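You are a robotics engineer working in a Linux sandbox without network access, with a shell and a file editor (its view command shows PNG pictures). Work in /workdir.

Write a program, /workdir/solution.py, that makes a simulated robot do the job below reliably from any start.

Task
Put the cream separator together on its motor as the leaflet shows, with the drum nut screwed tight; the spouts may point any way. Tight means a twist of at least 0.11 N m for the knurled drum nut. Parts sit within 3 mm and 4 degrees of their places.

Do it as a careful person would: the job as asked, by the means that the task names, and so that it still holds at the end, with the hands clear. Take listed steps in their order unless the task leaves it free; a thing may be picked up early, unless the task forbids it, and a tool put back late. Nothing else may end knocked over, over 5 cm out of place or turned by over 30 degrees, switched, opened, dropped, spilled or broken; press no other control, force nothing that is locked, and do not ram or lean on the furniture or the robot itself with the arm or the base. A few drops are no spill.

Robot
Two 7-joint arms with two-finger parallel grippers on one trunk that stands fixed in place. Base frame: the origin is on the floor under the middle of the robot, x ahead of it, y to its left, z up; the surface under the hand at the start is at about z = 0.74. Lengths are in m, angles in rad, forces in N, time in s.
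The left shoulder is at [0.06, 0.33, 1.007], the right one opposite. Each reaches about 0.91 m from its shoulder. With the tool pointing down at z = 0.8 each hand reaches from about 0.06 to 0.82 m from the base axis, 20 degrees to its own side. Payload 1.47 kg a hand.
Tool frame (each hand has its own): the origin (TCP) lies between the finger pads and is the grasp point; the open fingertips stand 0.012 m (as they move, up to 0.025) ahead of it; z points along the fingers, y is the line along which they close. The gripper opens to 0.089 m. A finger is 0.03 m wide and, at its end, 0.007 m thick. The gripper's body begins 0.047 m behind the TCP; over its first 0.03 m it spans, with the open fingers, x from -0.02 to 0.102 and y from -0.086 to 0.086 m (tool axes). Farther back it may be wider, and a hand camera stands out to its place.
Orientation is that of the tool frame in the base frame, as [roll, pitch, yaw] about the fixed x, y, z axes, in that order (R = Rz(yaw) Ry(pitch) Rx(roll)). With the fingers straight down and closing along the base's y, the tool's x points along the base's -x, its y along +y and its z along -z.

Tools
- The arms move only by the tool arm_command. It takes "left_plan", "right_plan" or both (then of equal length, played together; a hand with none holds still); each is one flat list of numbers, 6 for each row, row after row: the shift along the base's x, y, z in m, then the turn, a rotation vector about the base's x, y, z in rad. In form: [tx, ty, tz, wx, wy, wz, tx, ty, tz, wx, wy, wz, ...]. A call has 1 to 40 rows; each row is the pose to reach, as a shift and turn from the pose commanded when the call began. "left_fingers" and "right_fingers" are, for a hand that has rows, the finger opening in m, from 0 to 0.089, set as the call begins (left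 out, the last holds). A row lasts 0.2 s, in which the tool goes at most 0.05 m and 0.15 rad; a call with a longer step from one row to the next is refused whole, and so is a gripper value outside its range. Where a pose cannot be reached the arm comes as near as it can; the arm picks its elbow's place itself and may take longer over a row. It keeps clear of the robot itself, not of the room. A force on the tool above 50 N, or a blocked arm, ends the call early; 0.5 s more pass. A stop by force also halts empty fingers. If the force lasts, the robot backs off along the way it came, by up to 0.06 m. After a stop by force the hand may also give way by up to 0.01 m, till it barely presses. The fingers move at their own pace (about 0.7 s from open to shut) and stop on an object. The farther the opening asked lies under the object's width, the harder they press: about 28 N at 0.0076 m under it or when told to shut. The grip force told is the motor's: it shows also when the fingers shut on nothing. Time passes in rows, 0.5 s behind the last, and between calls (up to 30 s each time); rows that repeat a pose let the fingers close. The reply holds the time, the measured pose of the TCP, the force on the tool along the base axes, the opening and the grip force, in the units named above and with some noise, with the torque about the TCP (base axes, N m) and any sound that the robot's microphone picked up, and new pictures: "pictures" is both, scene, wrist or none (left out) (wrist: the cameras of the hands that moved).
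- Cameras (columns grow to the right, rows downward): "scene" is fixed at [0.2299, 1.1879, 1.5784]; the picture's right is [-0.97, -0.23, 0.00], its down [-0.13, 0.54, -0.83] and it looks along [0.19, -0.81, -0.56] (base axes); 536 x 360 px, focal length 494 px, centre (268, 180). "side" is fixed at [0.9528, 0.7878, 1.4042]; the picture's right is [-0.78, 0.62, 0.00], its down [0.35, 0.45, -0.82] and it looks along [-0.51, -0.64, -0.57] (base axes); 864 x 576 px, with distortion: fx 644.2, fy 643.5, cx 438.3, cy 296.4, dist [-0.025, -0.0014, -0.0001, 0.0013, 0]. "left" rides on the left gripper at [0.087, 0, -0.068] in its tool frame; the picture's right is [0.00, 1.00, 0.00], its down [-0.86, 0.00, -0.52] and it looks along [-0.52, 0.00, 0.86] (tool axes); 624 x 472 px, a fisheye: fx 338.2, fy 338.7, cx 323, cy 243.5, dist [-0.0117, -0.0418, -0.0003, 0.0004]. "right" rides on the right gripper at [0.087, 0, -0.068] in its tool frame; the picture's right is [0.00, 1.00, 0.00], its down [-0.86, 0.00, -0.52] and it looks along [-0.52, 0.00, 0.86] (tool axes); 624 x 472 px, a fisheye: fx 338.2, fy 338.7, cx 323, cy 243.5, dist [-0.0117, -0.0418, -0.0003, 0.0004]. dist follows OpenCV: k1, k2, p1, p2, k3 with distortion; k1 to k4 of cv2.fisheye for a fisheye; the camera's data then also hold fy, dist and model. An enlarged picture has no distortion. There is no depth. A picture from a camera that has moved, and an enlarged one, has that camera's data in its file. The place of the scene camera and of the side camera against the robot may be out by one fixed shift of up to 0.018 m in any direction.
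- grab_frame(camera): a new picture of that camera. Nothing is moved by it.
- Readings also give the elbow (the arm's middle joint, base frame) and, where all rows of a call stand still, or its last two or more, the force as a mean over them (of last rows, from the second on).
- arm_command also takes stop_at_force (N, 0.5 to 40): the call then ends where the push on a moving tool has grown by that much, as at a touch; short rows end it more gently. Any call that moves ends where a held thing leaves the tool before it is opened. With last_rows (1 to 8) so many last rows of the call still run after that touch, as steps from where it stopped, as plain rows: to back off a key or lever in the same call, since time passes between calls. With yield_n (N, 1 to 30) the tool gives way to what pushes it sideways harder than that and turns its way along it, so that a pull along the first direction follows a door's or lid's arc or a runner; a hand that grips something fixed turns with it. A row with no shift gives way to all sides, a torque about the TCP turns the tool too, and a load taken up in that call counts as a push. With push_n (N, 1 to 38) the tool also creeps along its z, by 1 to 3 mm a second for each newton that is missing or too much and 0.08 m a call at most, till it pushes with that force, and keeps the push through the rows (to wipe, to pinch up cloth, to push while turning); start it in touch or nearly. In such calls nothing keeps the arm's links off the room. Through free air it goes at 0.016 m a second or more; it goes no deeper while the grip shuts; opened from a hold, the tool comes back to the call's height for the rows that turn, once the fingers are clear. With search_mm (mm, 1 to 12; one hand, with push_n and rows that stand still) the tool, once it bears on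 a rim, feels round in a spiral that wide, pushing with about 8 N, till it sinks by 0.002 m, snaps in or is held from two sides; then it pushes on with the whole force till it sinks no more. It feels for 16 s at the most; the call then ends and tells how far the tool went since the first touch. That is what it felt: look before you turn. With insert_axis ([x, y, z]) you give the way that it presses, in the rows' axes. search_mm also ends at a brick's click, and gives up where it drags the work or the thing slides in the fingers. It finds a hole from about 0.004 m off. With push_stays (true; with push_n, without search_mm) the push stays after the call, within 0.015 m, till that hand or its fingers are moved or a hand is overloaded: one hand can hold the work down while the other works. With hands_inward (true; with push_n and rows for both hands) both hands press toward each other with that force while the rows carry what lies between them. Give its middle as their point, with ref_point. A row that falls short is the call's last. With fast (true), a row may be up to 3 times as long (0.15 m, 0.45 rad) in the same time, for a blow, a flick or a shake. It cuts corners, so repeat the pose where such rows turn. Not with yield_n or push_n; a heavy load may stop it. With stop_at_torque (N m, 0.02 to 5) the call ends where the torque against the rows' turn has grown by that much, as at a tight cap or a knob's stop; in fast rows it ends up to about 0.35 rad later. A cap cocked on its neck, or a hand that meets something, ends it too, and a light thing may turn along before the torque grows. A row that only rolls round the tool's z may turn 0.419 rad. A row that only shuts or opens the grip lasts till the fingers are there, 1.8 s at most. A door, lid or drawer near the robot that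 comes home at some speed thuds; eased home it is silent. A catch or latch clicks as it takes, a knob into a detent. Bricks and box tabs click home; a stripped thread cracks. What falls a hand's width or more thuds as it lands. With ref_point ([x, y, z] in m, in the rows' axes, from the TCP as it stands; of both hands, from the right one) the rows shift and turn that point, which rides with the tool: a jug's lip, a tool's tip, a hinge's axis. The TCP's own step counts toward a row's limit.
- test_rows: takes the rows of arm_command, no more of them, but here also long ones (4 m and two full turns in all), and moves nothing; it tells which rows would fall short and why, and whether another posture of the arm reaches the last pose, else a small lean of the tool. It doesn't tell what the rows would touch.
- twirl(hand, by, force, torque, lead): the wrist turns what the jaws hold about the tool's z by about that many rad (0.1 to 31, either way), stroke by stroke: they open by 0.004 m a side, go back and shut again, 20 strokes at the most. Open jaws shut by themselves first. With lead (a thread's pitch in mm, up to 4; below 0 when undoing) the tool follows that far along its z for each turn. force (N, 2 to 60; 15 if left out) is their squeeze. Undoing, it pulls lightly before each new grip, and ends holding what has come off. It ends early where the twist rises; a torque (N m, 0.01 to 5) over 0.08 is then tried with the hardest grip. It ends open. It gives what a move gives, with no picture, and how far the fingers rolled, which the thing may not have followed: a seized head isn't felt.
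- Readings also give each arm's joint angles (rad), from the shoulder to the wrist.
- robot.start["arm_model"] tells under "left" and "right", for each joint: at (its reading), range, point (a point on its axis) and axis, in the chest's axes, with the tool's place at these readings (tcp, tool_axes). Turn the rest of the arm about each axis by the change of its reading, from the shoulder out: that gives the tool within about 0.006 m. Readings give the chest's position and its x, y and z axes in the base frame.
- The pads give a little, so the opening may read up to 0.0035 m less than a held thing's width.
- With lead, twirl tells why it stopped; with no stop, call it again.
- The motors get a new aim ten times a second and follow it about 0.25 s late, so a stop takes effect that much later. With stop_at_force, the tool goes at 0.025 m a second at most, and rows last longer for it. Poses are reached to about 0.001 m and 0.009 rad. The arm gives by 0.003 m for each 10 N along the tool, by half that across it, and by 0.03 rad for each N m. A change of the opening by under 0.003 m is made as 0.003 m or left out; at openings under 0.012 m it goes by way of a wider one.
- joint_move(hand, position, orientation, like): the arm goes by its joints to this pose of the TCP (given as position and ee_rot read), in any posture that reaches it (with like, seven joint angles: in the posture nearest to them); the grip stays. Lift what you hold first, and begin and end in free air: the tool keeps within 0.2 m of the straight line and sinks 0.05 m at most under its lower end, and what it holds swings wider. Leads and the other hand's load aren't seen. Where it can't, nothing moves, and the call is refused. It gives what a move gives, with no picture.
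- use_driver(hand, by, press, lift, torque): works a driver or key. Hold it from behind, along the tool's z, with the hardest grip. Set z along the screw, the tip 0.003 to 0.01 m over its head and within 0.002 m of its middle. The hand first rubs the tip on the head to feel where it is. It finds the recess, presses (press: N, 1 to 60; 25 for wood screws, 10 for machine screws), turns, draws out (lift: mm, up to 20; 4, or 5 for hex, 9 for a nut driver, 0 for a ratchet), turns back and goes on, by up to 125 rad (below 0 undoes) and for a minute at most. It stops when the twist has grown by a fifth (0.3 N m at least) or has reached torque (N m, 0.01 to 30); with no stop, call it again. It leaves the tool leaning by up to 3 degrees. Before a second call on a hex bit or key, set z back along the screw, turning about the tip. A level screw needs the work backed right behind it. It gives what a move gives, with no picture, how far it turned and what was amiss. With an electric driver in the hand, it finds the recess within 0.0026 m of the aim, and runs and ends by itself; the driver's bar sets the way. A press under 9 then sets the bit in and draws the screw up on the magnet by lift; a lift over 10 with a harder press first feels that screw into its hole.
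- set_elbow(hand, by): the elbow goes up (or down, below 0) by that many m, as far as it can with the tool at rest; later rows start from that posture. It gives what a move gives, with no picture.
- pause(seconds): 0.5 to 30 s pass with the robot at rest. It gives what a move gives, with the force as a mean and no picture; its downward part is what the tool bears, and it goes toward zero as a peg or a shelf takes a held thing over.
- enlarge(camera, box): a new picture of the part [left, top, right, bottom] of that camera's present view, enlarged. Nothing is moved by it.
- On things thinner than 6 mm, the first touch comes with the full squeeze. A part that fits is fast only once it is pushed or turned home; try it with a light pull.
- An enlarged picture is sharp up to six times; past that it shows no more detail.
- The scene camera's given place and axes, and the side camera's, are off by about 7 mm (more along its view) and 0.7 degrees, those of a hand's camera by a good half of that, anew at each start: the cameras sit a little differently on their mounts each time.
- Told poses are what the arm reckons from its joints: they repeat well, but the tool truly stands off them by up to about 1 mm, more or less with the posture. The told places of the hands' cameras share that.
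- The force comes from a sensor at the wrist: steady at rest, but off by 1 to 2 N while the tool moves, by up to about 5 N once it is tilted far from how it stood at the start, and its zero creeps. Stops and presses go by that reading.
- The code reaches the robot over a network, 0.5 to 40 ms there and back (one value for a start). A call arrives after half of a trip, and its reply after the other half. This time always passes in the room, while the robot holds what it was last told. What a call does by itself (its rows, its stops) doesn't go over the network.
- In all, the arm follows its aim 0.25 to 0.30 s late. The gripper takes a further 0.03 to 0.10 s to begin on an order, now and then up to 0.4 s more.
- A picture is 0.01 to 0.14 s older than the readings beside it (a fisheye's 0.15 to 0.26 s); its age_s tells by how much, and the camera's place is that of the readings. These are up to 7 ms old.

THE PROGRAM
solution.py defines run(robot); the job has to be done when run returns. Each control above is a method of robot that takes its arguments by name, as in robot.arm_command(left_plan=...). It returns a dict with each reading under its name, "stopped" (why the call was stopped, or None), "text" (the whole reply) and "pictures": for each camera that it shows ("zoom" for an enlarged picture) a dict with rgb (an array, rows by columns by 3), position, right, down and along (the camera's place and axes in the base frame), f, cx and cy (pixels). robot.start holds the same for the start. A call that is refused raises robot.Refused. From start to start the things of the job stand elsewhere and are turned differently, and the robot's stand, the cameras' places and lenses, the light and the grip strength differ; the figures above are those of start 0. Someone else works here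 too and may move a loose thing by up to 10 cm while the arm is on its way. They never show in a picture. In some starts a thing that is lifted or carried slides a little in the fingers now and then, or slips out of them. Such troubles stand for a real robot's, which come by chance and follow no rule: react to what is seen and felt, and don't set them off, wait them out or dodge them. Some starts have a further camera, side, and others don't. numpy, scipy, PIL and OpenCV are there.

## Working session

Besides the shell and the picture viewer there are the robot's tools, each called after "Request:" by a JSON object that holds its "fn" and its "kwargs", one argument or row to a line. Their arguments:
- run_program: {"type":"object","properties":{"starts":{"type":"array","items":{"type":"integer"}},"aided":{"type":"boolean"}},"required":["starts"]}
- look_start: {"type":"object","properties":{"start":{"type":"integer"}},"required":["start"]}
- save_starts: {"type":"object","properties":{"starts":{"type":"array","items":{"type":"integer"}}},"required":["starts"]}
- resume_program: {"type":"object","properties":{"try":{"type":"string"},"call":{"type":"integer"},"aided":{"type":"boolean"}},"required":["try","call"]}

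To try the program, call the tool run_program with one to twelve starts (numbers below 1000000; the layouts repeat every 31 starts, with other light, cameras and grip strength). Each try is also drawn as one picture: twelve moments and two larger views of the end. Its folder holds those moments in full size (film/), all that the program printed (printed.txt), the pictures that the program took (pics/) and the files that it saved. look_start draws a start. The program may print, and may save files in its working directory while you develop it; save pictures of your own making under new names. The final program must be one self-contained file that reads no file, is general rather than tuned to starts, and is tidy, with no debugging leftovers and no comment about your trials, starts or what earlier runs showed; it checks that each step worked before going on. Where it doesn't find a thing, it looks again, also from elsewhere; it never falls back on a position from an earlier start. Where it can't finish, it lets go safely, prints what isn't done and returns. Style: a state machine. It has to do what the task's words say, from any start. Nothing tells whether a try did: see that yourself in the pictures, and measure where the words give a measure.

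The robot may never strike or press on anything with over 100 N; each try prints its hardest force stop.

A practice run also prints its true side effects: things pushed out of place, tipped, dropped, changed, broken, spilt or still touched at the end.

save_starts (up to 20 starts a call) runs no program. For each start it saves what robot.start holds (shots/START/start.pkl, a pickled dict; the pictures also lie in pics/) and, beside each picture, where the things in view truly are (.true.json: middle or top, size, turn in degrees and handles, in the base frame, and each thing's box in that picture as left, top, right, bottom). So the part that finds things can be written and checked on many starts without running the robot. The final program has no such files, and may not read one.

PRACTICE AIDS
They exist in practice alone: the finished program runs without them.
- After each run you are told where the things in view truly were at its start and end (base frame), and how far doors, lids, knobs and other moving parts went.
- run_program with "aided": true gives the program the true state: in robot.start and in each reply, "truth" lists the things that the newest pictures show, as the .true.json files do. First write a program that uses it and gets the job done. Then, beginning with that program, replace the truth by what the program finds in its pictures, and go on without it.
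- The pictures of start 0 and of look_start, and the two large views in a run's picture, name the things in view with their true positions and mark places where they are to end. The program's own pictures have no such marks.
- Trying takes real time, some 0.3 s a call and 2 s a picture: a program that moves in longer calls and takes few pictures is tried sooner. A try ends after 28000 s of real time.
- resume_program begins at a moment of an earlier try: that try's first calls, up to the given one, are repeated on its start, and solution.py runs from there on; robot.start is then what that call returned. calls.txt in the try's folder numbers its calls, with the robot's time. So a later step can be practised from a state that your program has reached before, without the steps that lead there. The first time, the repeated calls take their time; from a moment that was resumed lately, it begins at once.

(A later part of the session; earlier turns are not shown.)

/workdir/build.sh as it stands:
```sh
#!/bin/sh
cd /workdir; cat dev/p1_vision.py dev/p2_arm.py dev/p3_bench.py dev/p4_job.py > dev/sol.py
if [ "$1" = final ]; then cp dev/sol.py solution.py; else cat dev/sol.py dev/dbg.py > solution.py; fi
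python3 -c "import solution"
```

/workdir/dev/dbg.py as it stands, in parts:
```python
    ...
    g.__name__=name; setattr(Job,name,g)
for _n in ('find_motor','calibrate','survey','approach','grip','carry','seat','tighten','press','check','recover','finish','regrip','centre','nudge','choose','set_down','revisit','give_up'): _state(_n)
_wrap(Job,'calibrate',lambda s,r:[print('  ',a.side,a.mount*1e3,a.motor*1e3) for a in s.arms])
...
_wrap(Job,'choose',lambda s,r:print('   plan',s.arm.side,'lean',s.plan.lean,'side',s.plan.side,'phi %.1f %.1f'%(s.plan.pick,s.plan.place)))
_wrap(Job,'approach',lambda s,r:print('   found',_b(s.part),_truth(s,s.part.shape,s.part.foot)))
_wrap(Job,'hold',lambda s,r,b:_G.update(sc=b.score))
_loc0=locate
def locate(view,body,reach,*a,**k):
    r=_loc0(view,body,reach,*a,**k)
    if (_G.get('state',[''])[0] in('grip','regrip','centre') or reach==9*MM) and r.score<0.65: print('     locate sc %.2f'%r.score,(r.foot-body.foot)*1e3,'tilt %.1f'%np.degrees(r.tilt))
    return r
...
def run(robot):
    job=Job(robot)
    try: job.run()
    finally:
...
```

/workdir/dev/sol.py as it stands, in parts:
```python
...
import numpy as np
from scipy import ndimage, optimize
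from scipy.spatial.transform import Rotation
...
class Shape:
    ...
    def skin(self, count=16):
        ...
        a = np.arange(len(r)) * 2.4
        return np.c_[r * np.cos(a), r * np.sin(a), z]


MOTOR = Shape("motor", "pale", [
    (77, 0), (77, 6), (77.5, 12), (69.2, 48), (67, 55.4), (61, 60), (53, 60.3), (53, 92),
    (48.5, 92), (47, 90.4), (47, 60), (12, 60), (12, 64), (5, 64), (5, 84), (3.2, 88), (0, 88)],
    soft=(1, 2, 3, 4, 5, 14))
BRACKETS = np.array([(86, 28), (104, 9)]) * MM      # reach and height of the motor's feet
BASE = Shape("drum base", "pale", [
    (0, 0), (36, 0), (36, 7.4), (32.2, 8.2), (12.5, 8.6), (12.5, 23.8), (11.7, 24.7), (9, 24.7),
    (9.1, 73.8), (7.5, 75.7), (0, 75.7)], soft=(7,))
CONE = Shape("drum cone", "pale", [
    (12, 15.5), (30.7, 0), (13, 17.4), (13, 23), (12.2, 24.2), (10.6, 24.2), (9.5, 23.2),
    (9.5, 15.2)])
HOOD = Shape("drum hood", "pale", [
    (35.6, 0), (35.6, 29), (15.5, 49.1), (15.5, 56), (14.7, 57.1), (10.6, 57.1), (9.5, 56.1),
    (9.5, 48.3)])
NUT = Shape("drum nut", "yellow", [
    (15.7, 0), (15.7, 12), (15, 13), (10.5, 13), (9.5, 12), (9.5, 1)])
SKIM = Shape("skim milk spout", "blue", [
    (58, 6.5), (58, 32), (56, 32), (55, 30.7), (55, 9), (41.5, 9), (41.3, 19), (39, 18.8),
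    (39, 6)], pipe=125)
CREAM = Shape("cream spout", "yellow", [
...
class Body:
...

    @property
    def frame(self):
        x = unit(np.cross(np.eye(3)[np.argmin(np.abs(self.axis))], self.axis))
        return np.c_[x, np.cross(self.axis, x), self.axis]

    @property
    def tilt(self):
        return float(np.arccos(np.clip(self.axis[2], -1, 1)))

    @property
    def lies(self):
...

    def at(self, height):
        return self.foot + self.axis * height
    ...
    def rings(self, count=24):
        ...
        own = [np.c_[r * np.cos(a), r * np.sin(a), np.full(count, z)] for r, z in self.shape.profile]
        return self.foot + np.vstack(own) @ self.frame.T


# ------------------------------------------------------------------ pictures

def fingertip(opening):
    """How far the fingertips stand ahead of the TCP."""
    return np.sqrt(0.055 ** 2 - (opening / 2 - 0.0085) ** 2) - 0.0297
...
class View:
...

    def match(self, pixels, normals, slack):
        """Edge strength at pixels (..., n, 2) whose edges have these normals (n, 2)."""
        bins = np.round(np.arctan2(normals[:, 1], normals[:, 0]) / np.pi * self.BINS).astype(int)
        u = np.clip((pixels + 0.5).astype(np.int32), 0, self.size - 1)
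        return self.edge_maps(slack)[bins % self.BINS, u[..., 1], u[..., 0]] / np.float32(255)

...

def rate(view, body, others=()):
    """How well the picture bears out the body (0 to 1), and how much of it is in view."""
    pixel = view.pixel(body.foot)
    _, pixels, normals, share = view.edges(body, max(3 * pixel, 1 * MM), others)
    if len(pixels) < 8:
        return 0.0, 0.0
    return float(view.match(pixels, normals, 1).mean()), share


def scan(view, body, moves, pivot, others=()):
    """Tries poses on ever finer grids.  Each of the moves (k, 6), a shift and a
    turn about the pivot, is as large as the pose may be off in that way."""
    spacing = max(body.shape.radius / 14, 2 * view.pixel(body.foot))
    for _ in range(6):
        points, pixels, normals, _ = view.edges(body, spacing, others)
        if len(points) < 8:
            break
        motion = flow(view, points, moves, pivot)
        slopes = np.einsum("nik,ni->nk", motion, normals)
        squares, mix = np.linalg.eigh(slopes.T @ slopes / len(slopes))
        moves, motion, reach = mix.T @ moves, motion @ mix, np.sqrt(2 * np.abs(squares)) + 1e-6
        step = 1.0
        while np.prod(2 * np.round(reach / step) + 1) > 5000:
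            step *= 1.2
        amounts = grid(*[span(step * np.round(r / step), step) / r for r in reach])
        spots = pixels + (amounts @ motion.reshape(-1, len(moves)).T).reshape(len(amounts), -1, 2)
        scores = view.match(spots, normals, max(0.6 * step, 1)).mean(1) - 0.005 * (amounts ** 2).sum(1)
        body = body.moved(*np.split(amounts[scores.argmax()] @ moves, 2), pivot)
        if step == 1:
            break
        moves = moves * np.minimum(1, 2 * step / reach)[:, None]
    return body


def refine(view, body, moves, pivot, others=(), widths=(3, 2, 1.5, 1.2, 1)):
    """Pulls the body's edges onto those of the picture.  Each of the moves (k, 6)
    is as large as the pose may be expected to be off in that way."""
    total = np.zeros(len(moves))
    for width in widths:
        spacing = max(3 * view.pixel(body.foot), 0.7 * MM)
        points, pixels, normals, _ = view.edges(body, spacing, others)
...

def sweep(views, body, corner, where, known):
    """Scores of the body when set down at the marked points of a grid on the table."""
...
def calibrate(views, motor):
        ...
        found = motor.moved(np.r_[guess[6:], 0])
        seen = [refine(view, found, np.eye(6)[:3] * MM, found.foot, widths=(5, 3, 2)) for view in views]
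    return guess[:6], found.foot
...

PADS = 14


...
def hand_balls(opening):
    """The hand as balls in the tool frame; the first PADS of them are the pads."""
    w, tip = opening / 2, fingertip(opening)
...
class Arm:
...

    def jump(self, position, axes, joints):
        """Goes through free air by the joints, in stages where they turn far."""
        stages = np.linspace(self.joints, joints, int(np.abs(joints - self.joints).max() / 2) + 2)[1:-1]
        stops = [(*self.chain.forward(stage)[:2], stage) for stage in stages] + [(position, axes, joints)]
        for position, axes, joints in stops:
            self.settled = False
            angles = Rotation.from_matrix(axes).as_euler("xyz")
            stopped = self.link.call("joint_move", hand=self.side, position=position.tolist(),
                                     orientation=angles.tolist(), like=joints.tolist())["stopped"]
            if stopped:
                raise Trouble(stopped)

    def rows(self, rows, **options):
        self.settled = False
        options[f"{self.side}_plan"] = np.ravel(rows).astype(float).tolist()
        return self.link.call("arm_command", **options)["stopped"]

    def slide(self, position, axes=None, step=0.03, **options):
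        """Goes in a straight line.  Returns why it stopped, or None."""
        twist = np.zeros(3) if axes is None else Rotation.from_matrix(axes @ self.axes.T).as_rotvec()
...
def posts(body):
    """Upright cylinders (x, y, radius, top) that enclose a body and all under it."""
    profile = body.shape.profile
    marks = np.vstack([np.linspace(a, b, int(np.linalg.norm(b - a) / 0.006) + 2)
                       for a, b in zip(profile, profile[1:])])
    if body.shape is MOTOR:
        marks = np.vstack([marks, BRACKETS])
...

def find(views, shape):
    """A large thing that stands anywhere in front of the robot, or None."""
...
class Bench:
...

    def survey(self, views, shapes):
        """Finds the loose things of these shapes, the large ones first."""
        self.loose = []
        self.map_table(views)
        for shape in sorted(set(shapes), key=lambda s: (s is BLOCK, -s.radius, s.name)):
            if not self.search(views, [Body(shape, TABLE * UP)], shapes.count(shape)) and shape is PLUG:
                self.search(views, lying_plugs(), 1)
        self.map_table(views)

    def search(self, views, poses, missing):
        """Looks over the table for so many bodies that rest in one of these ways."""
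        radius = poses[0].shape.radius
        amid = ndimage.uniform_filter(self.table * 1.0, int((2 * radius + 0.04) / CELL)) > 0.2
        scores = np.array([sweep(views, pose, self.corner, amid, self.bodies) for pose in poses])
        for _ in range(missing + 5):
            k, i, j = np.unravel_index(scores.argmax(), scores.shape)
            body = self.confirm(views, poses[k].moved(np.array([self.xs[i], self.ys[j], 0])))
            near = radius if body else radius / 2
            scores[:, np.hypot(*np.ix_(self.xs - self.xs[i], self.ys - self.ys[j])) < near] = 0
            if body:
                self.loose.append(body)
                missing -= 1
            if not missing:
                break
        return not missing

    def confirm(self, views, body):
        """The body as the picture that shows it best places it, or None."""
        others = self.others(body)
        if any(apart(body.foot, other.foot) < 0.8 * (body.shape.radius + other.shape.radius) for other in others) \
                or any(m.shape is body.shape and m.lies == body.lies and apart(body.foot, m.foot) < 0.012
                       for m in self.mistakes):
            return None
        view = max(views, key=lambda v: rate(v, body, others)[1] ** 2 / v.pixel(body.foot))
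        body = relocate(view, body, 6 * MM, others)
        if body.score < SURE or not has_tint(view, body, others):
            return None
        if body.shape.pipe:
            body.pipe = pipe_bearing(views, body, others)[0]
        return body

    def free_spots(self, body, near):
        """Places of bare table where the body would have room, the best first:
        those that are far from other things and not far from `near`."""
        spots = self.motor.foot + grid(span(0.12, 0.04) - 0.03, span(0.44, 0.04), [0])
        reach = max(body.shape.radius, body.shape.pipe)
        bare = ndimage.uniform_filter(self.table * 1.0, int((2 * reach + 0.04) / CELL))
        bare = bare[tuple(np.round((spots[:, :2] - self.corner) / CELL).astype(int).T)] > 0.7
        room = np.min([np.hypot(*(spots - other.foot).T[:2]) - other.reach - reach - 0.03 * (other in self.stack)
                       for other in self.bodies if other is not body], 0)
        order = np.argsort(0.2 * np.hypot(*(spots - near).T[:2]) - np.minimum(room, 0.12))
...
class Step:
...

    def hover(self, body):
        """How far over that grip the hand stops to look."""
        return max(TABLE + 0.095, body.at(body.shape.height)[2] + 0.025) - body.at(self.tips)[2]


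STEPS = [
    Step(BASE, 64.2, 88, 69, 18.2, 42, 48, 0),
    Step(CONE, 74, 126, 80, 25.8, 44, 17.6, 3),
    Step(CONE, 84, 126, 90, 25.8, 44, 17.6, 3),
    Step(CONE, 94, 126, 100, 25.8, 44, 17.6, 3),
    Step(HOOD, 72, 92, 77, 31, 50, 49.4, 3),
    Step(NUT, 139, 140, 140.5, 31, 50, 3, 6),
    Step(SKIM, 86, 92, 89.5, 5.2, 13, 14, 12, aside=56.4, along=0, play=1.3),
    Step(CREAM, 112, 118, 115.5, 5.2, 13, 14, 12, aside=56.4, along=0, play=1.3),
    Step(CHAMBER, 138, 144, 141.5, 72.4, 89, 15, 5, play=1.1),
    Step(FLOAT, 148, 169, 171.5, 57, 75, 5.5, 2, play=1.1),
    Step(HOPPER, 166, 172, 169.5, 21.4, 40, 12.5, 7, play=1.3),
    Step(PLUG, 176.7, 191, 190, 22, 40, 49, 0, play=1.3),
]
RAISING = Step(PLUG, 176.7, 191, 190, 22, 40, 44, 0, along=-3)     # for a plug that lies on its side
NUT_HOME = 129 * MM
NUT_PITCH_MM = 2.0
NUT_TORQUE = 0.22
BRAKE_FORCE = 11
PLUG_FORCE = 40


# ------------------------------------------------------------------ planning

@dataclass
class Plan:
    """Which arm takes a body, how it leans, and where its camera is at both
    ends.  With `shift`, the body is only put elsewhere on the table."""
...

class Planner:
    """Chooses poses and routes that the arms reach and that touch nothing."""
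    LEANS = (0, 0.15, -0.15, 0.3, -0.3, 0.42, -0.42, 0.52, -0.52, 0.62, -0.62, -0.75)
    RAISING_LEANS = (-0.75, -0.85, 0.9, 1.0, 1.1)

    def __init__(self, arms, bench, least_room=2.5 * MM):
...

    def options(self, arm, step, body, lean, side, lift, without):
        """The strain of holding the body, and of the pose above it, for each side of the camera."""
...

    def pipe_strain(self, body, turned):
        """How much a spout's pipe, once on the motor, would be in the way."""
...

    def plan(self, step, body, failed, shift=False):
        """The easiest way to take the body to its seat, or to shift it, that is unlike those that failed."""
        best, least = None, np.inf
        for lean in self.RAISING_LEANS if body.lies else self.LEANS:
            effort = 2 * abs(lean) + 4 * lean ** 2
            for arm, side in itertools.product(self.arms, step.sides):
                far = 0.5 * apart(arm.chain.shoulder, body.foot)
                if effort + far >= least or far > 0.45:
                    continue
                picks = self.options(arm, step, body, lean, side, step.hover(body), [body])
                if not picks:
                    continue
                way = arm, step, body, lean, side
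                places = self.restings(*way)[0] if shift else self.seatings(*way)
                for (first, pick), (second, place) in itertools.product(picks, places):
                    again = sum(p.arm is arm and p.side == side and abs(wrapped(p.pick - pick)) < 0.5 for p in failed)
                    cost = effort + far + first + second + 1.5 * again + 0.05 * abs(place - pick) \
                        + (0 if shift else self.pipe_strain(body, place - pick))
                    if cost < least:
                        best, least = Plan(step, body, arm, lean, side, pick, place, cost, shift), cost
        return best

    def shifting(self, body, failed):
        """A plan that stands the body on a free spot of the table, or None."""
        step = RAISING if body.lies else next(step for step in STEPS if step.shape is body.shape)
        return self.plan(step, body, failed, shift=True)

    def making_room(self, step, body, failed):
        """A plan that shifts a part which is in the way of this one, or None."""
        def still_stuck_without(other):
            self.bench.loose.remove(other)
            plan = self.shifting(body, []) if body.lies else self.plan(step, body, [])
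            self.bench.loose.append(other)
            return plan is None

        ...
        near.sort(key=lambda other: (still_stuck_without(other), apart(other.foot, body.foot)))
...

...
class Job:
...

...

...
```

```bash
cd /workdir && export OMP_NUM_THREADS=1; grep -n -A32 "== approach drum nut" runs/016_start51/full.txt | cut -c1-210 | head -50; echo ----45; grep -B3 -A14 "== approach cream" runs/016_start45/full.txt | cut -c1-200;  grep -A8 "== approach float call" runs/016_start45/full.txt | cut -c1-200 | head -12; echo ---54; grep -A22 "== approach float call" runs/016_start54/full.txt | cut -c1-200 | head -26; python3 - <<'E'
import sys; sys.path.insert(0,'dev')
from lg import *
L=log('016_start51'); ims=[]
for l in L:
    if 175<l['n']<235: print(l['n'],l['state'],l['hand'],l['pic'].get('model')); ims.append(cv2.resize(view(l).rgb,(480,420)))
ims=ims[:8]+[ims[0]*0]*(8-len(ims))
cv2.imwrite('pics/o.png',np.vstack([np.hstack(ims[:4]),np.hstack(ims[4:8])])[...,::-1])
E
```

```text
51:== approach drum nut call 168 t 257 cpu 41
52-   found drum nut [530.5 108.5 740. ] tilt 0.0 sc 0.00 true [531. 109.] foot 740 tilt 0 yaw -102.0
53-   [182 joint_move stopped: stopped (right hand): the held thing left the tool; the commanded pose is now the measured one]
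54-carry: stopped (right hand): the held thing left the tool; the commanded pose is now the measured one
55-== recover drum nut call 182 t 273 cpu 41
56-== revisit drum nut call 183 t 274 cpu 41
57-   seen drum nut [533.4 -26.7 854. ] tilt 0.1 sc 0.56 err [ -1.58  -1.64 -14.99] true [552.   9.] foot 822 tilt 56 yaw -65.0
58-   seen drum nut [533.5 -26.6 854.1] tilt 0.1 sc 0.57 err [ -1.48  -1.56 -14.85] true [552.   9.] foot 822 tilt 56 yaw -65.0
59-the drum nut is not down on its seat
60-== tighten drum nut call 187 t 276 cpu 42
61-   [207 twirl stopped: the grip shut on nothing]
62-   [207 twirl ['strokes: 2']]
63-   [209 twirl ['strokes: 5']]
64-   [211 twirl ['strokes: 5']]
65-   [213 twirl ['strokes: 5']]
66-   [215 twirl ['strokes: 6']]
67-   [217 twirl ['strokes: 5']]
68-   seen drum nut [541.4 -22.8 856.5] tilt 8.4 sc 0.33 err [  6.42   2.17 -12.48] true [566.  -1.] foot 827 tilt 58 yaw -52.0
69-check: the drum nut is not seen on the motor
70-== recover drum nut call 222 t 563 cpu 43
71-== revisit drum nut call 223 t 565 cpu 43
72-revisit: joint_move was refused: it found no way there; nothing moved
73-== recover drum nut call 224 t 571 cpu 47
74-== survey drum nut call 225 t 571 cpu 47
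75-   milk hopper [ 671.3 -361.6  740. ] tilt 0.6 sc 0.89 true [ 671. -362.] foot 740 tilt 0 yaw -93.0
76-   cream spout [ 396.  -181.1  740. ] tilt 0.0 sc 0.87 pipe -87 true [ 395.6 -180.5] foot 740 tilt 0 yaw -89.0
77-   float chamber [ 445.1 -451.2  740.1] tilt 0.1 sc 0.89 true [ 444. -452.] foot 740 tilt 0 yaw -69.0
78-   skim milk spout [722.8 355.5 740. ] tilt 0.1 sc 0.89 pipe -27 true [721.9 354.7] foot 740 tilt 0 yaw -26.0
79-   float [ 666.5 -102.   740. ] tilt 0.0 sc 0.89 true [ 666. -103.] foot 740 tilt 0 yaw 171.0
80-   hopper plug [656.1  88.5 740. ] tilt 0.0 sc 0.89 true [655.  87.] foot 740 tilt 0 yaw 138.0
81-   round block [ 635.7 -178.6  740. ] tilt 0.1 sc 0.90 true [ 635. -180.] foot 740 tilt 0 yaw -90.0
82-   sides [-0.62  0.63] back [0.15 0.15 0.42 0.42 0.42 0.24 0.42 0.24 0.3  0.42 0.42 0.42 0.42 0.15]
83-choose: the drum nut was not found
----45
   let go at skim milk spout [636.   74.1 826.2] tilt 0.1 sc 0.00 pipe 69 seat 826
   seen skim milk spout [635.6  74.4 825.9] tilt 0.0 sc 0.84 pipe 69 err [ 0.05  0.07 -0.11] true [635.   75.7] foot 826 tilt 0 yaw 69.0
   plan left lean 0 side 1 phi 0.2 -1.3
== approach cream spout call 241 t 477 cpu 47
   found cream spout [494.2 -46.3 739.7] tilt 0.0 sc 0.00 pipe 114 true [494.  -46.4] foot 740 tilt 0 yaw 114.0
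   held cream spout [634.8  73.6 910.9] tilt 0.3 sc 0.92 pipe 28 slid(tool) [0.83 0.51 0.45] open 5.2 true [633.4  73.5] foot 911 tilt 0 yaw 28.0
   let go at cream spout [635.3  74.7 852. ] tilt 0.2 sc 0.00 pipe 28 seat 852
   seen cream spout [637.7  71.7 854.1] tilt 4.5 sc 0.89 pipe 28 err [ 2.11 -2.69  2.07] true [635.3  72.8] foot 848 tilt 5 yaw 22.0
the cream spout is not down on its seat
== regrip cream spout call 265 t 507 cpu 49
   held cream spout [638.   70.9 864. ] tilt 4.6 sc 0.93 pipe 28 slid(tool) [ 0.05 -0.23  0.04] open 5.2 true [635.3  71.8] foot 858 tilt 5 yaw 22.0
   let go at cream spout [636.   73.9 851.9] tilt 0.1 sc 0.00 pipe 28 seat 852
   seen cream spout [635.8  73.8 851.9] tilt 0.1 sc 0.89 pipe 28 err [ 0.19 -0.51 -0.07] true [634.3  73.8] foot 852 tilt 0 yaw 22.0
   plan left lean 0.15 side 0 phi -1.2 -0.7
== approach float chamber call 281 t 525 cpu 50
   found float chamber [ 483.4 -225.8  740.3] tilt 0.0 sc 0.00 true [ 483. -225.] foot 740 tilt 0 yaw -165.0
   held float chamber [635.8  73.5 904.1] tilt 0.2 sc 0.80 slid(tool) [0.45 0.51 0.08] open 73.2 true [635.  74.] foot 904 tilt 0 yaw -136.0
   let go at float chamber [636.5  73.6 878.2] tilt 0.2 sc 0.00 seat 878
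== approach float call 304 t 552 cpu 52
   found float [ 628.5 -100.1  739.7] tilt 0.0 sc 0.00 true [628. -99.] foot 740 tilt 0 yaw -122.0
     locate sc 0.07 [-1.23 -1.79  0.24] tilt 0.1
grip: the float is no longer between the fingers
== recover float call 315 t 566 cpu 53
== survey float call 317 t 568 cpu 53
   milk hopper [ 682.5 -257.1  740. ] tilt 0.7 sc 0.77 true [ 683. -260.] foot 740 tilt 0 yaw 109.0
   float [ 640.  -152.6  740. ] tilt 0.0 sc 0.81 true [ 639. -154.] foot 740 tilt 0 yaw -122.0
   hopper plug [542.7 142.2 740. ] tilt 0.0 sc 0.81 true [542. 142.] foot 740 tilt 0 yaw -58.0
--
== approach float call 330 t 581 cpu 60
   found float [ 639.3 -153.5  740.1] tilt 0.0 sc 0.00 true [ 639. -154.] foot 740 tilt 0 yaw -122.0
---54
== approach float call 288 t 539 cpu 48
   found float [ 542.5 -207.3  740.1] tilt 0.0 sc 0.00 true [ 543. -207.] foot 740 tilt 0 yaw -136.0
grip: the fingers met something on the way down to the float
== recover float call 297 t 551 cpu 48
== survey float call 299 t 553 cpu 48
   milk hopper [ 677.8 -358.7  740. ] tilt 0.7 sc 0.89 true [ 676. -358.] foot 740 tilt 0 yaw -100.0
   float [ 480.8 -216.6  740. ] tilt 0.0 sc 0.87 true [ 480. -217.] foot 740 tilt 0 yaw -136.0
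   hopper plug [ 655.1 -129.7  740. ] tilt 0.0 sc 0.79 true [ 653. -130.] foot 740 tilt 0 yaw -132.0
   round block [ 636.3 -229.4  740. ] tilt 0.0 sc 0.85 true [ 635. -230.] foot 740 tilt 0 yaw -90.0
   sides [-0.62  0.62] back [0.15 0.15 0.42 0.42 0.29 0.28 0.27 0.26 0.26 0.42 0.42 0.42 0.42 0.15]
   plan right lean 0 side 0 phi -2.1 0.2
== approach float call 311 t 565 cpu 55
   found float [ 479.5 -216.5  739.9] tilt 0.0 sc 0.00 true [ 480. -217.] foot 740 tilt 0 yaw -136.0
   held float [533.8 -74.8 931.8] tilt 0.2 sc 0.76 slid(tool) [-1.97 -0.26 -0.25] open 56.0 true [534. -75.] foot 932 tilt 0 yaw -2.0
   let go at float [535.1 -74.4 909.6] tilt 0.2 sc 0.00 seat 888
   seen float [535.9 -69.4 890. ] tilt 1.2 sc 0.83 err [1.04 5.6  1.96] true [535. -70.] foot 888 tilt 0 yaw 0.0
== nudge float call 336 t 601 cpu 56
   seen float [533.1 -76.5 887.8] tilt 0.2 sc 0.90 err [-1.71 -1.53 -0.22] true [533. -76.] foot 888 tilt 0 yaw 0.0
== nudge float call 346 t 614 cpu 57
   seen float [534.8 -75.9 887.7] tilt 0.2 sc 0.90 err [ 0.01 -0.93 -0.34] true [535. -76.] foot 888 tilt 0 yaw 0.0
   plan right lean 0 side 0 phi 0.3 0.2
== approach milk hopper call 356 t 627 cpu 57
   found milk hopper [ 675.8 -358.5  739.8] tilt 0.0 sc 0.00 true [ 676. -358.] foot 740 tilt 0 yaw -100.0
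   held milk hopper [535.5 -74.2 932. ] tilt 0.1 sc 0.85 slid(tool) [-0.05 -0.28  0.02] open 21.8 true [536. -75.] foot 932 tilt 0 yaw -103.0
   let go at milk hopper [535.2 -74.4 906. ] tilt 0.3 sc 0.00 seat 906
   seen milk hopper [535.5 -74.8 906. ] tilt 0.1 sc 0.87 err [0.69 0.15 0.01] true [536. -75.] foot 906 tilt 0 yaw -103.0
178 ('grip', 'drum nut') right None
186 ('revisit', 'drum nut') right None
187 ('check', 'drum nut') right None
222 ('check', 'drum nut') right None
228 ('survey', 'drum nut') left fisheye
231 ('survey', 'drum nut') left fisheye
```

View /workdir/pics/o.png

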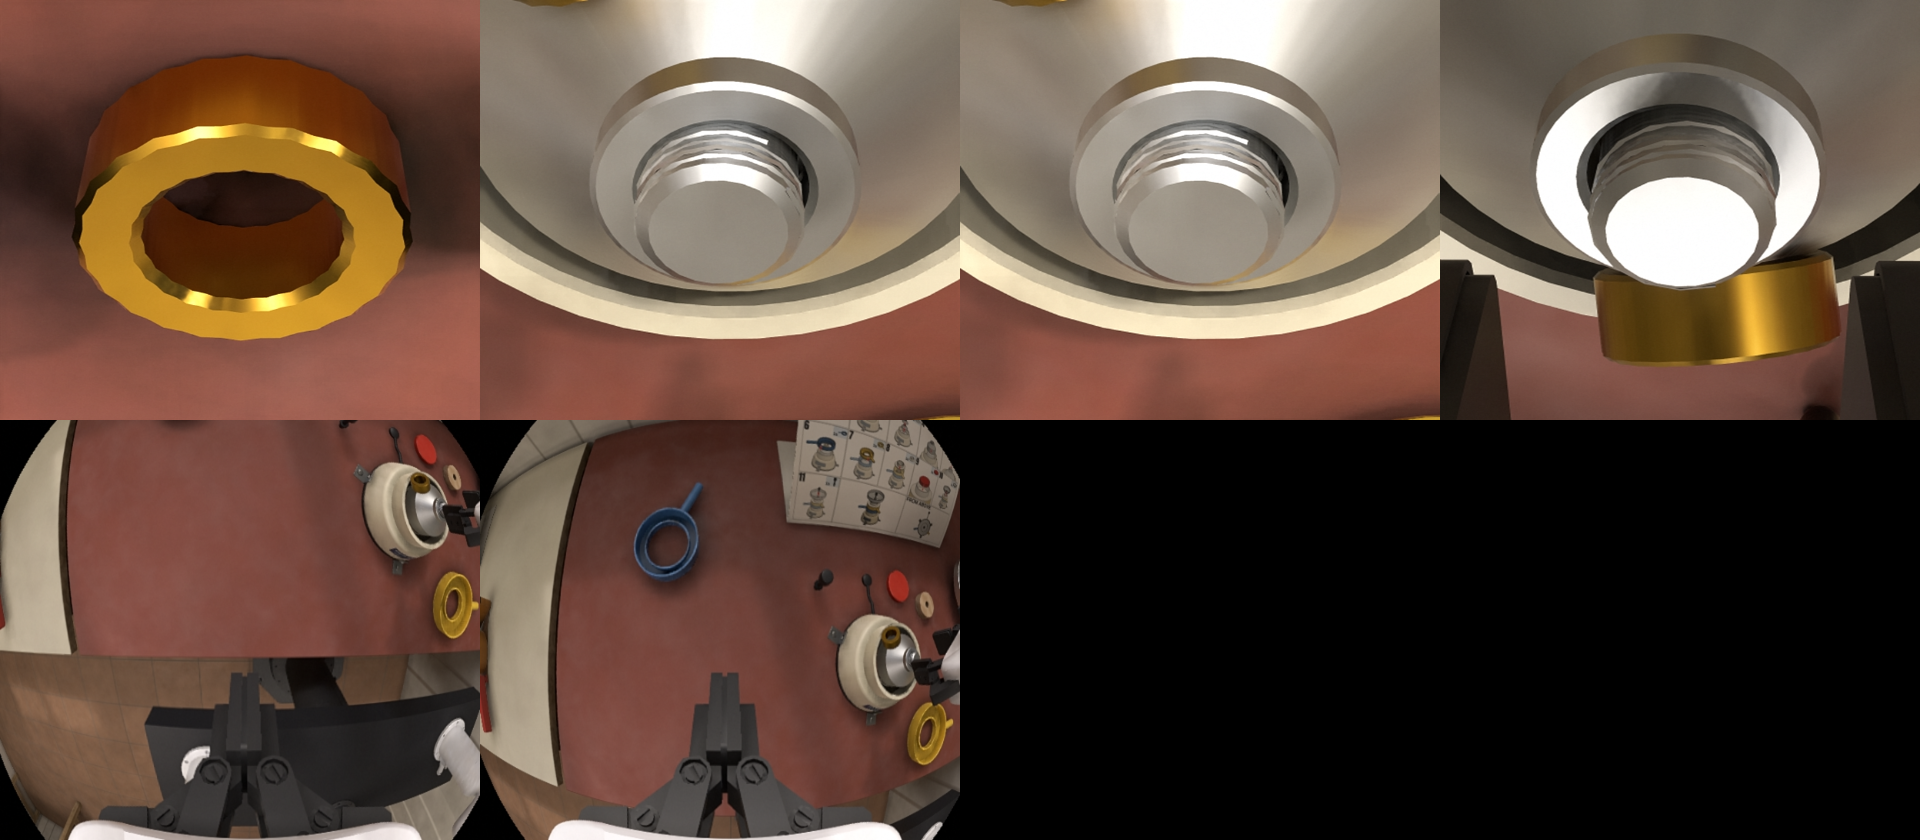

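```bash
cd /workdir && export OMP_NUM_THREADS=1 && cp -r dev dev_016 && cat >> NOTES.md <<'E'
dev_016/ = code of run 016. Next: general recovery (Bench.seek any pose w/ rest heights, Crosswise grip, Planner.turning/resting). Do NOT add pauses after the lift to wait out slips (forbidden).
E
python3 - <<'E'
def sub(f,a,b):
    s=open(f).read(); assert s.count(a)==1,(f,a,s.count(a)); open(f,'w').write(s.replace(a,b))
def between(f,a,b,new):
    s=open(f).read(); i=s.index(a); j=s.index(b,i) if b else len(s); open(f,'w').write(s[:i]+new+s[j:])

# ---------------- p1
f='dev/p1_vision.py'
sub(f,'''        return np.c_[r * np.cos(a), r * np.sin(a), z]

''','''        return np.c_[r * np.cos(a), r * np.sin(a), z]

    def marks(self, spacing):
        """Points (radius, height) along the profile."""
        return np.vstack([np.linspace(a, b, int(np.linalg.norm(b - a) / spacing) + 2)
                          for a, b in zip(self.profile, self.profile[1:])])

    def roof(self, radii):
        """How high it rises at these distances from its axis."""
        r, z = self.marks(0.5 * MM).T
        highest = np.full(int(self.radius / MM) + 2, -np.inf)
        np.maximum.at(highest, (r / MM).astype(int), z)
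        return highest[np.minimum(radii / MM, len(highest) - 1).astype(int)]

    def resting_tilts(self):
        """The tilts at which it may lie on a flat top."""
        corners = np.vstack([self.profile, [0, self.height], [0, 0], [self.profile[0, 0], 0]])
        hull = spatial.ConvexHull(corners)
        long = np.linalg.norm(np.diff(corners[hull.simplices], axis=1)[:, 0], axis=1) > 8 * MM
        return {0.0, *np.round(np.arccos(-hull.equations[long & (hull.equations[:, 0] > -0.5), 1]), 2)}

''')
sub(f,"from scipy import ndimage, optimize","from scipy import ndimage, optimize, spatial")
between(f,"    @property\n    def lies(self):","    def at(self, height):",'''    @property
    def fallen(self):
        """Whether it does not stand squarely on the table."""
        return self.tilt > 0.06 or self.foot[2] > TABLE + 3 * MM

    @property
    def middle(self):
        return self.at(self.shape.height / 2)

''')
sub(f,'''        return self.foot + np.vstack(own) @ self.frame.T
''','''        return self.foot + np.vstack(own) @ self.frame.T

    def points(self):
        """Points all over it, and round its foot."""
        sole = self.rings()[:24] - self.shape.profile[0, 1] * self.axis
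        return np.vstack([sole, self.rings(), self.foot + self.shape.skin() @ self.frame.T])
''')
between(f,"def rate(view, body, others=()):","def sweep(",'''def rate(view, body, others=()):
    """How well the picture bears out the body (0 to 1), and how much of it is in view."""
    pixel = view.pixel(body.foot)
    _, pixels, normals, share = view.edges(body, max(3 * pixel, 1 * MM), others)
    if len(pixels) < 8:
        return 0.0, 0.0
    return float(view.match(pixels, normals, 1).mean()), share


def scan(view, body, moves, pivot, others=()):
    """Tries poses on ever finer grids.  Each of the moves (k, 6), a shift and a
    turn about the pivot, is as large as the pose may be off in that way."""
    spacing = max(body.shape.radius / 14, 2 * view.pixel(body.foot))
    for _ in range(6):
        points, pixels, normals, _ = view.edges(body, spacing, others)
        if len(points) < 8:
            break
        motion = flow(view, points, moves, pivot)
        slopes = np.einsum("nik,ni->nk", motion, normals)
        squares, mix = np.linalg.eigh(slopes.T @ slopes / len(slopes))
        moves, motion, reach = mix.T @ moves, motion @ mix, np.sqrt(2 * np.abs(squares)) + 1e-6
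        step = 1.0
        while np.prod(2 * np.round(reach / step) + 1) > 5000:
            step *= 1.2
        amounts = grid(*[span(step * np.round(r / step), step) / r for r in reach])
        spots = pixels + (amounts @ motion.reshape(-1, len(moves)).T).reshape(len(amounts), -1, 2)
        scores = view.match(spots, normals, max(0.6 * step, 1)).mean(1) - 0.005 * (amounts ** 2).sum(1)
        body = body.moved(*np.split(amounts[scores.argmax()] @ moves, 2), pivot)
        if step == 1:
            break
        moves = moves * np.minimum(1, 2 * step / reach)[:, None]
    return body


def refine(views, body, moves, pivot, others=(), widths=(3, 2, 1.5, 1.2, 1)):
    """Pulls the body's edges onto those of the pictures.  Each of the moves (k, 6)
    is as large as the pose may be expected to be off in that way."""
    total = np.zeros(len(moves))
    for width in widths:
        marks = []
        for view in views:
            points, pixels, normals, _ = view.edges(body, max(3 * view.pixel(body.foot), 0.7 * MM), others)
            if len(points) >= 8:
                marks.append((*view.nearest_edges(pixels, normals, width),
                              np.einsum("nik,ni->nk", flow(view, points, moves, pivot), normals)))
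        if not marks:
            break
        gaps, sure, slopes = map(np.concatenate, zip(*marks))
        step = np.zeros(len(moves))
        for _ in range(3):
            weight = 0.1 * sure / (1 + ((gaps - slopes @ step) / (0.6 * width)) ** 2)
            step = np.linalg.solve(slopes.T @ (slopes * weight[:, None]) + np.eye(len(moves)),
                                   slopes.T @ (gaps * weight) - total)
        total += step
        body = body.moved(*np.split(step @ moves, 2), pivot)
    body = body.moved(np.zeros(3))
    scores, shares = np.array([rate(view, body, others) for view in views]).T
    body.score = float(scores @ shares / max(shares.sum(), 1e-9))
    return body


def likelier(near, far):
    """Of two fits, the one near what was expected, unless the other is clearly better."""
    return far if far.score > near.score + 0.04 else near


def fit(view, body, moves, pivot, others=()):
    return refine([view], scan(view, body, moves, pivot, others), moves, pivot, others)


def doubts(body, reach, rise, lean):
    """Moves by `reach` sideways, by `rise` up or down, and by `lean` of the body's axis."""
    moves = np.vstack([np.diag([reach, reach, rise, 0, 0, 0])[:3], np.c_[np.zeros((2, 3)), lean * body.frame.T[:2]]])
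    return moves[moves.any(1)]


def locate(view, body, reach, others=(), rise=0.7 * MM, lean=0.0):
    """The body near where it is expected."""
    return fit(view, body, doubts(body, reach, rise, lean), body.middle, others)


def relocate(view, body, reach, others=()):
    """A loose body near where it was seen before."""
    rise, lean = (4 * MM, 0.1) if body.fallen else (0.7 * MM, 0.02)
    return locate(view, body, reach, others, rise, lean)


def glance(view, body, shifts, slack):
    """Rough scores of the body when moved by each of the shifts, and how much of it is then in view."""
    there = body.moved(np.median(shifts, 0))
    points, tangents = there.outline(view.eye, max(body.shape.radius / 5, 4 * MM))
    along = unit(view.project(points + 0.1 * MM * tangents) - view.project(points) + 1e-12)
    spots = view.project((points - there.foot + body.foot + shifts[:, None]).reshape(-1, 3))
    spots = np.clip(spots, 0, view.size - 1).reshape(len(shifts), -1, 2)
    good = open_pixels(view)[spots[..., 1].astype(int), spots[..., 0].astype(int)]
    strength = view.match(spots, np.c_[-along[:, 1], along[:, 0]], slack / view.pixel(there.foot))
    return (strength * good).mean(1), good.mean(1)


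''')
sub(f,"seen = [refine(view, found,","seen = [refine([view], found,")
sub(f,'''    def match(self, pixels, normals, slack):''','''    def without(self, bodies):
        """This view, blind to the edges that these bodies account for."""
        view, maps = copy.copy(self), self.edge_maps(0).copy()
        for body in bodies:
            others = [other for other in bodies if other is not body and apart(other.foot, body.foot) < 0.15]
            _, pixels, normals, _ = self.edges(body, 2 * self.pixel(body.foot), others)
            for pixel, k in zip((pixels + 0.5).astype(int).tolist(), self.bins(normals)):
                for near in (k - 1, k, (k + 1) % self.BINS):
                    cv2.circle(maps[near], pixel, 3, 0, -1)
        view.maps = {0: maps}
        return view

    def bins(self, normals):
        return np.round(np.arctan2(normals[:, 1], normals[:, 0]) / np.pi * self.BINS).astype(int) % self.BINS

    def match(self, pixels, normals, slack):''')
sub(f,'''        bins = np.round(np.arctan2(normals[:, 1], normals[:, 0]) / np.pi * self.BINS).astype(int)
''','')
sub(f,"[bins % self.BINS, u[..., 1]","[self.bins(normals), u[..., 1]")

# ---------------- p2
f='dev/p2_arm.py'
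between(f,'    def jump(self, position, axes, joints):','    def rows(self','''    def jump(self, position, axes, joints):
        """Goes through free air by the joints, in stages where they turn far."""
        for stage in np.linspace(self.joints, joints, int(np.abs(joints - self.joints).max() / 2) + 2)[1:-1]:
            self.swing(*self.chain.forward(stage)[:2], stage)
        self.swing(position, axes, joints)

    def swing(self, position, axes, joints):
        """One such stage.  Where the robot refuses it, the tool follows the same path in rows."""
        self.settled = False
        try:
            stopped = self.link.call("joint_move", hand=self.side, position=position.tolist(), like=joints.tolist(),
                                     orientation=Rotation.from_matrix(axes).as_euler("xyz").tolist())["stopped"]
        except Trouble:
            poses = [self.chain.forward(stage)[:2] for stage in np.linspace(self.joints, joints, 5)[1:-1]]
            stopped = next(filter(None, (self.slide(*pose) for pose in [*poses, (position, axes)])), None)
        if stopped:
            raise Trouble(stopped)

''')

# ---------------- p3
f='dev/p3_bench.py'
sub(f,'''    profile = body.shape.profile
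    marks = np.vstack([np.linspace(a, b, int(np.linalg.norm(b - a) / 0.006) + 2)
                       for a, b in zip(profile, profile[1:])])
''','''    marks = body.shape.marks(6 * MM)
''')
sub(f,'''def find(views, shape):''','''def postures(shape):
    """The ways in which a fallen body may rest, with its middle at the origin,
    each with whether it rests so on the bare table."""
    most = 1.0 if shape not in GIRTHS else np.pi / 2 if shape in (NUT, FLOAT) else np.pi
    resting = shape.resting_tilts()
    for tilt in sorted({*resting, *np.arange(0.2, most, 0.22)}):
        if tilt < most + 0.01:
            for a in np.linspace(0, 2 * np.pi, int(26 * abs(np.sin(tilt))) + 1, endpoint=False):
                axis = np.sin(tilt) * heading(a) + np.cos(tilt) * UP
                yield Body(shape, -axis * shape.height / 2, axis), tilt in resting


def find(views, shape):''')
between(f,'    def survey(self, views, shapes):','    def free_spots','''    def survey(self, views, shapes):
        """Finds the loose things of these shapes that stand upright, the large ones first."""
        self.loose = []
        self.map_table(views)
        for shape in sorted(set(shapes), key=lambda s: (s is BLOCK, -s.radius, s.name)):
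            amid = ndimage.uniform_filter(self.table * 1.0, int((2 * shape.radius + 0.04) / CELL)) > 0.2
            scores = sweep(views, Body(shape, TABLE * UP), self.corner, amid, self.bodies)
            missing = shapes.count(shape)
            for _ in range(missing + 5):
                i, j = np.unravel_index(scores.argmax(), scores.shape)
                body = self.confirm(views, Body(shape, [self.xs[i], self.ys[j], TABLE]))
                near = shape.radius if body else shape.radius / 2
                scores[np.hypot(*np.ix_(self.xs - self.xs[i], self.ys - self.ys[j])) < near] = 0
                if body:
                    self.loose.append(body)
                    missing -= 1
                if not missing:
                    break
        self.map_table(views)

    def confirm(self, views, body):
        """The body as the picture that shows it best places it, or None."""
        others = self.others(body)
        if any(apart(body.foot, other.foot) < 0.8 * (body.shape.radius + other.shape.radius) for other in others) \\
                or any(m.shape is body.shape and apart(body.foot, m.foot) < 0.012 for m in self.mistakes):
            return None
        view = max(views, key=lambda v: rate(v, body, others)[1] ** 2 / v.pixel(body.foot))
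        body = locate(view, body, 6 * MM, others)
        if body.score < SURE or not has_tint(view, body, others):
            return None
        if body.shape.pipe:
            body.pipe = pipe_bearing(views, body, others)[0]
        return body

    def seek(self, views, shape, around):
        """A body that has fallen near this place and rests there in any way, or None."""
        found = []
        for body in self.guesses([view.without(self.bodies) for view in views], shape, around):
            others = self.others(body)
            view = max(views, key=lambda v: rate(v, body, others)[1])
            moves = doubts(body, 4 * MM, 4 * MM, 0.15)
            fits = [refine(views, start, moves, body.middle, others, widths=(4, 3, 2, 1.5, 1.2, 1))
                    for start in (body, scan(view, body, moves, body.middle, others))]
            found += [body for body in fits if body.points()[:, 2].min() > TABLE - 4 * MM
                      and has_tint(view, body, others)
                      and not any(o.shape is shape and np.linalg.norm(o.middle - body.middle) < 5 * MM for o in others)]
        body = max(found, key=lambda body: body.score, default=None)
        if body is None or body.score < SURE:
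            return None
        if shape.pipe:
            body.pipe = pipe_bearing(views, body, self.others(body))[0]
        return body

    def guesses(self, views, shape, around, count=24):
        """The poses that best fit the pictures, of all in which the body touches what is under it."""
        cells = grid(self.xs, self.ys)
        ground = np.full(len(cells), TABLE)
        for body in self.bodies:
            ground = np.maximum(ground, body.foot[2] + body.shape.roof(np.hypot(*(cells - body.foot[:2]).T)))
            for point in pipe_points(body):
                under = np.hypot(*(cells - point[:2]).T) < 0.009
                ground[under] = np.maximum(ground[under], point[2] + 0.008)
        ground = ground.reshape(self.table.shape)
        slack = max(2.5 * MM, 0.08 * max(shape.radius, shape.height))
        tiles = around[:2] + grid(*[span(0.1, 0.1)] * 2)[:, None] + grid(*[span(0.048, 1.6 * slack)] * 2)
        ranked = []
        for body, rests in postures(shape):
            points = body.points()[::3]
            for places in tiles:
                under = np.round((places[:, None] + points[:, :2] - self.corner) / CELL).astype(int)
                i, j = np.clip(under, 0, np.array(ground.shape) - 1).transpose(2, 0, 1)
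                shifts = np.c_[places, (ground[i, j] - points[:, 2]).max(1)]
                shifts = shifts[rests | (ground[i, j].max(1) > TABLE)]
                if len(shifts):
                    scores, shares = np.mean([glance(view, body, shifts, slack) for view in views], 0)
                    scores = scores / np.maximum(shares, 0.6)
                    ranked.append((scores.max(), body.moved(shifts[scores.argmax()])))
        return [body for _, body in sorted(ranked, key=lambda entry: -entry[0])[:count]]

''')
sub(f,'''        room = np.min([np.hypot(*(spots - other.foot).T[:2]) - other.reach - reach - 0.03 * (other in self.stack)
                       for other in self.bodies if other is not body], 0)''','''        room = np.min([np.hypot(*(spots - other.middle).T[:2]) - max(other.shape.radius, other.shape.pipe)
                       - 0.03 * (other in self.stack) for other in self.bodies], 0) - reach''')
sub(f,'''    def free_spots(self, body, near):
        """Places of bare table where the body would have room''','''    def free_spots(self, shape, near):
        """Places of bare table where a body would have room''')
sub(f,"reach = max(body.shape.radius, body.shape.pipe)","reach = max(shape.radius, shape.pipe)")
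between(f,"    def hover(self, body):","STEPS = [",'''    def hover(self, body):
        """The way from that grip to where the hand stops to look."""
        return body.axis * (max(TABLE + 0.095, body.rings()[:, 2].max() + 0.025) - body.at(self.tips)[2])

    def lowest_tip(self, axes):
        """The height of the fingertips' lowest corner over the TCP."""
        return (grid([-0.016, 0.016], np.array([-1, 1]) * (self.gap / 2 + 0.007), [fingertip(self.width)]) @ axes[2]).min()


class Crosswise(Step):
    """The grip for a part that has fallen over: across its girth, with the fingers
    closing level.  `lean` is the hand's from the vertical, and `side` moves it along the pads."""

    def __init__(self, shape):
        width = 2 * shape.radius / MM
        super().__init__(shape, 0, 0, 0, width, min(width + 18, 89), GIRTHS[shape], 0)

    @property
    def sides(self):
        return 0, 1, -1

    def grip(self, body, phi, lean, side=0):
        if np.sin(body.tilt) > 0.1:
            phi += wrapped(2 * (np.arctan2(*body.axis[1::-1]) - phi)) / 2
        axes = attitude(phi, lean)
        return body.at(self.tips) + axes @ [side * 9 * MM, 0, 6 * MM - fingertip(self.width)], axes

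    def hover(self, body):
        return UP * np.linalg.norm(super().hover(body))


''')
sub(f,"RAISING = Step(PLUG, 176.7, 191, 190, 22, 40, 44, 0, along=-3)     # for a plug that lies on its side\n","# The parts that the fingers span, and how high over its foot each is widest, in mm.\nGIRTHS = {BASE: 4, CONE: 0.5, HOOD: 18, NUT: 6.5, FLOAT: 6.5, PLUG: 54}\n")
sub(f,"    RAISING_LEANS = (-0.75, -0.85, 0.9, 1.0, 1.1)\n","")
between(f,"    def options(self, arm, step","    def pipe_strain",'''    def grip_strain(self, arm, step, position, axes, away, without):
        """The strain of a pose at a part, and of the pose that way from it."""
        if position[2] + step.lowest_tip(axes) < TABLE + MM:
            return np.inf
        strain = self.strain(arm, position, axes, step.gap, without)
        return strain if strain == np.inf else strain + self.strain(arm, position + away, axes, step.gap, without)

    def options(self, arm, step, body, lean, side, away, without):
        """The strain of holding the body, for each side of the camera that will do."""
        out = []
        for phi in arm.chain.bearing(body.foot) + span(2.4, 0.3):
            position, axes = step.grip(body, phi, lean, side)
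            if body.pipe is None or side * axes[:, 1] @ heading(body.pipe) < 0.7:
                out.append((self.grip_strain(arm, step, position, axes, away, without), phi))
        return [option for option in out if option[0] < np.inf]

''')
between(f,"    def plan(self, step, body, failed, shift=False):","    def making_room",'''    def plan(self, step, body, failed, shift=False):
        """The easiest way to take the body to its seat, or only to pick it up, that is unlike those that failed."""
        bench, best, least = self.bench, None, np.inf
        seated = Body(step.shape, bench.motor.foot + UP * step.guided)
        lift = (bench.top + 0.02 - seated.foot[2]) * UP
        for lean in self.LEANS if body.tilt < 0.8 else ():
            effort = 2 * abs(lean) + 4 * lean ** 2
            for arm, side in itertools.product(self.arms, step.sides):
                far = 0.5 * apart(arm.chain.shoulder, body.foot)
                if effort + far >= least or far > 0.45:
                    continue
                picks = places = self.options(arm, step, body, lean, side, step.hover(body), [body])
                if picks and not shift:
                    places = self.options(arm, step, seated, lean, side, lift, bench.stack + [body])
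                for (first, pick), (second, place) in itertools.product(picks, places):
                    cost = effort + far + first + second + repeats(failed, arm, side, pick) \\
                        + 0.05 * abs(place - pick) + self.pipe_strain(body, place - pick)
                    if cost < least:
                        best, least = Plan(step, body, arm, lean, side, pick, place, cost, shift), cost
        return best

    def turning(self, body, failed):
        """The way to pick up a fallen body that lets the hand turn it most nearly upright, or None."""
        step, plans = Crosswise(body.shape), []
        phis = np.arctan2(*body.axis[1::-1]) + np.linspace(0, 2 * np.pi, 2 if np.sin(body.tilt) > 0.1 else 12, False)
        for phi, lean, side in itertools.product(phis, span(1.2, 0.1), step.sides):
            position, axes = step.grip(body, phi, lean, side)
            own = (body.points() - position) @ axes
            if gap_between(np.c_[own, np.zeros((len(own), 2))], hand_balls(step.gap)[FINGERS:]) < 2 * MM:
                continue
            tilt, drop = next(self.standings(step, own, body.axis @ axes), (np.inf, 0))[:2]
            for arm in self.arms if tilt < body.tilt - 0.3 else ():
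                cost = 10 * tilt + 100 * drop + abs(side) + repeats(failed, arm, side, phi) \\
                    + 0.5 * self.grip_strain(arm, step, position, axes, step.hover(body), [body])
                plans.append(Plan(step, body, arm, lean, side, phi, phi, cost, shift=True))
        return min((plan for plan in plans if plan.cost < np.inf), key=lambda plan: plan.cost, default=None)

    def standings(self, step, own, axis):
        """How a hand can stand a part on the table, from the most upright way on: the part's tilt, how
        far it is left to drop, the hand's lean and the TCP's height.  `own` and `axis` are in the tool frame."""
        slant, balls = np.arctan2(axis[0], -axis[2]), hand_balls(step.gap)[PADS:]
        for tilt in np.arange(0, min(abs(slant), 1.6) + 0.01, 0.05):
            lean = slant - np.sign(slant) * tilt
            axes = attitude(0, lean)
            touching = -(own @ axes[2]).min()
            needed = -min(step.lowest_tip(axes) - 2 * MM, (balls[:, :3] @ axes[2] - balls[:, 3]).min() - 4 * MM)
            if abs(lean) < 1.25 and needed < touching + 0.01:
                yield tilt, max(needed - touching, 0), lean, max(needed, touching)

    def resting(self, arm, step, body):
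        """The pose in which the arm stands the body that it holds on a free spot of the table."""
        own, axis = (body.points() - arm.position) @ arm.axes, body.axis @ arm.axes
        spots = self.bench.free_spots(body.shape, (arm.parking[0] + [0.15, 0, 0] + body.foot) / 2)[:12]
        for (tilt, _, lean, height), spot in itertools.product(self.standings(step, own, axis), spots):
            poses = []
            for phi in arm.chain.bearing(spot) + span(3.0, 0.3):
                axes = attitude(phi, lean)
                axes = axes if tilt else righting(axes @ axis) @ axes
                position = spot + height * UP - (axes @ own.mean(0)) * [1, 1, 0]
                strain = self.grip_strain(arm, step, position, axes, 0.06 * UP, ())
                poses.append((strain + 0.2 * abs(wrapped(phi - camera_side(arm.axes))), position, axes))
            strain, position, axes = min(poses, key=lambda pose: pose[0])
            if strain < np.inf:
                return position, axes
        raise Trouble(f"there is no room to put the {body.shape.name} down")

    def shifting(self, body, failed):
        """A plan that stands the body on a free spot of the table, or None."""
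        plan = self.plan(next(step for step in STEPS if step.shape is body.shape), body, failed, shift=True)
        return plan or (self.turning(body, failed) if body.fallen and body.shape in GIRTHS else None)

''')
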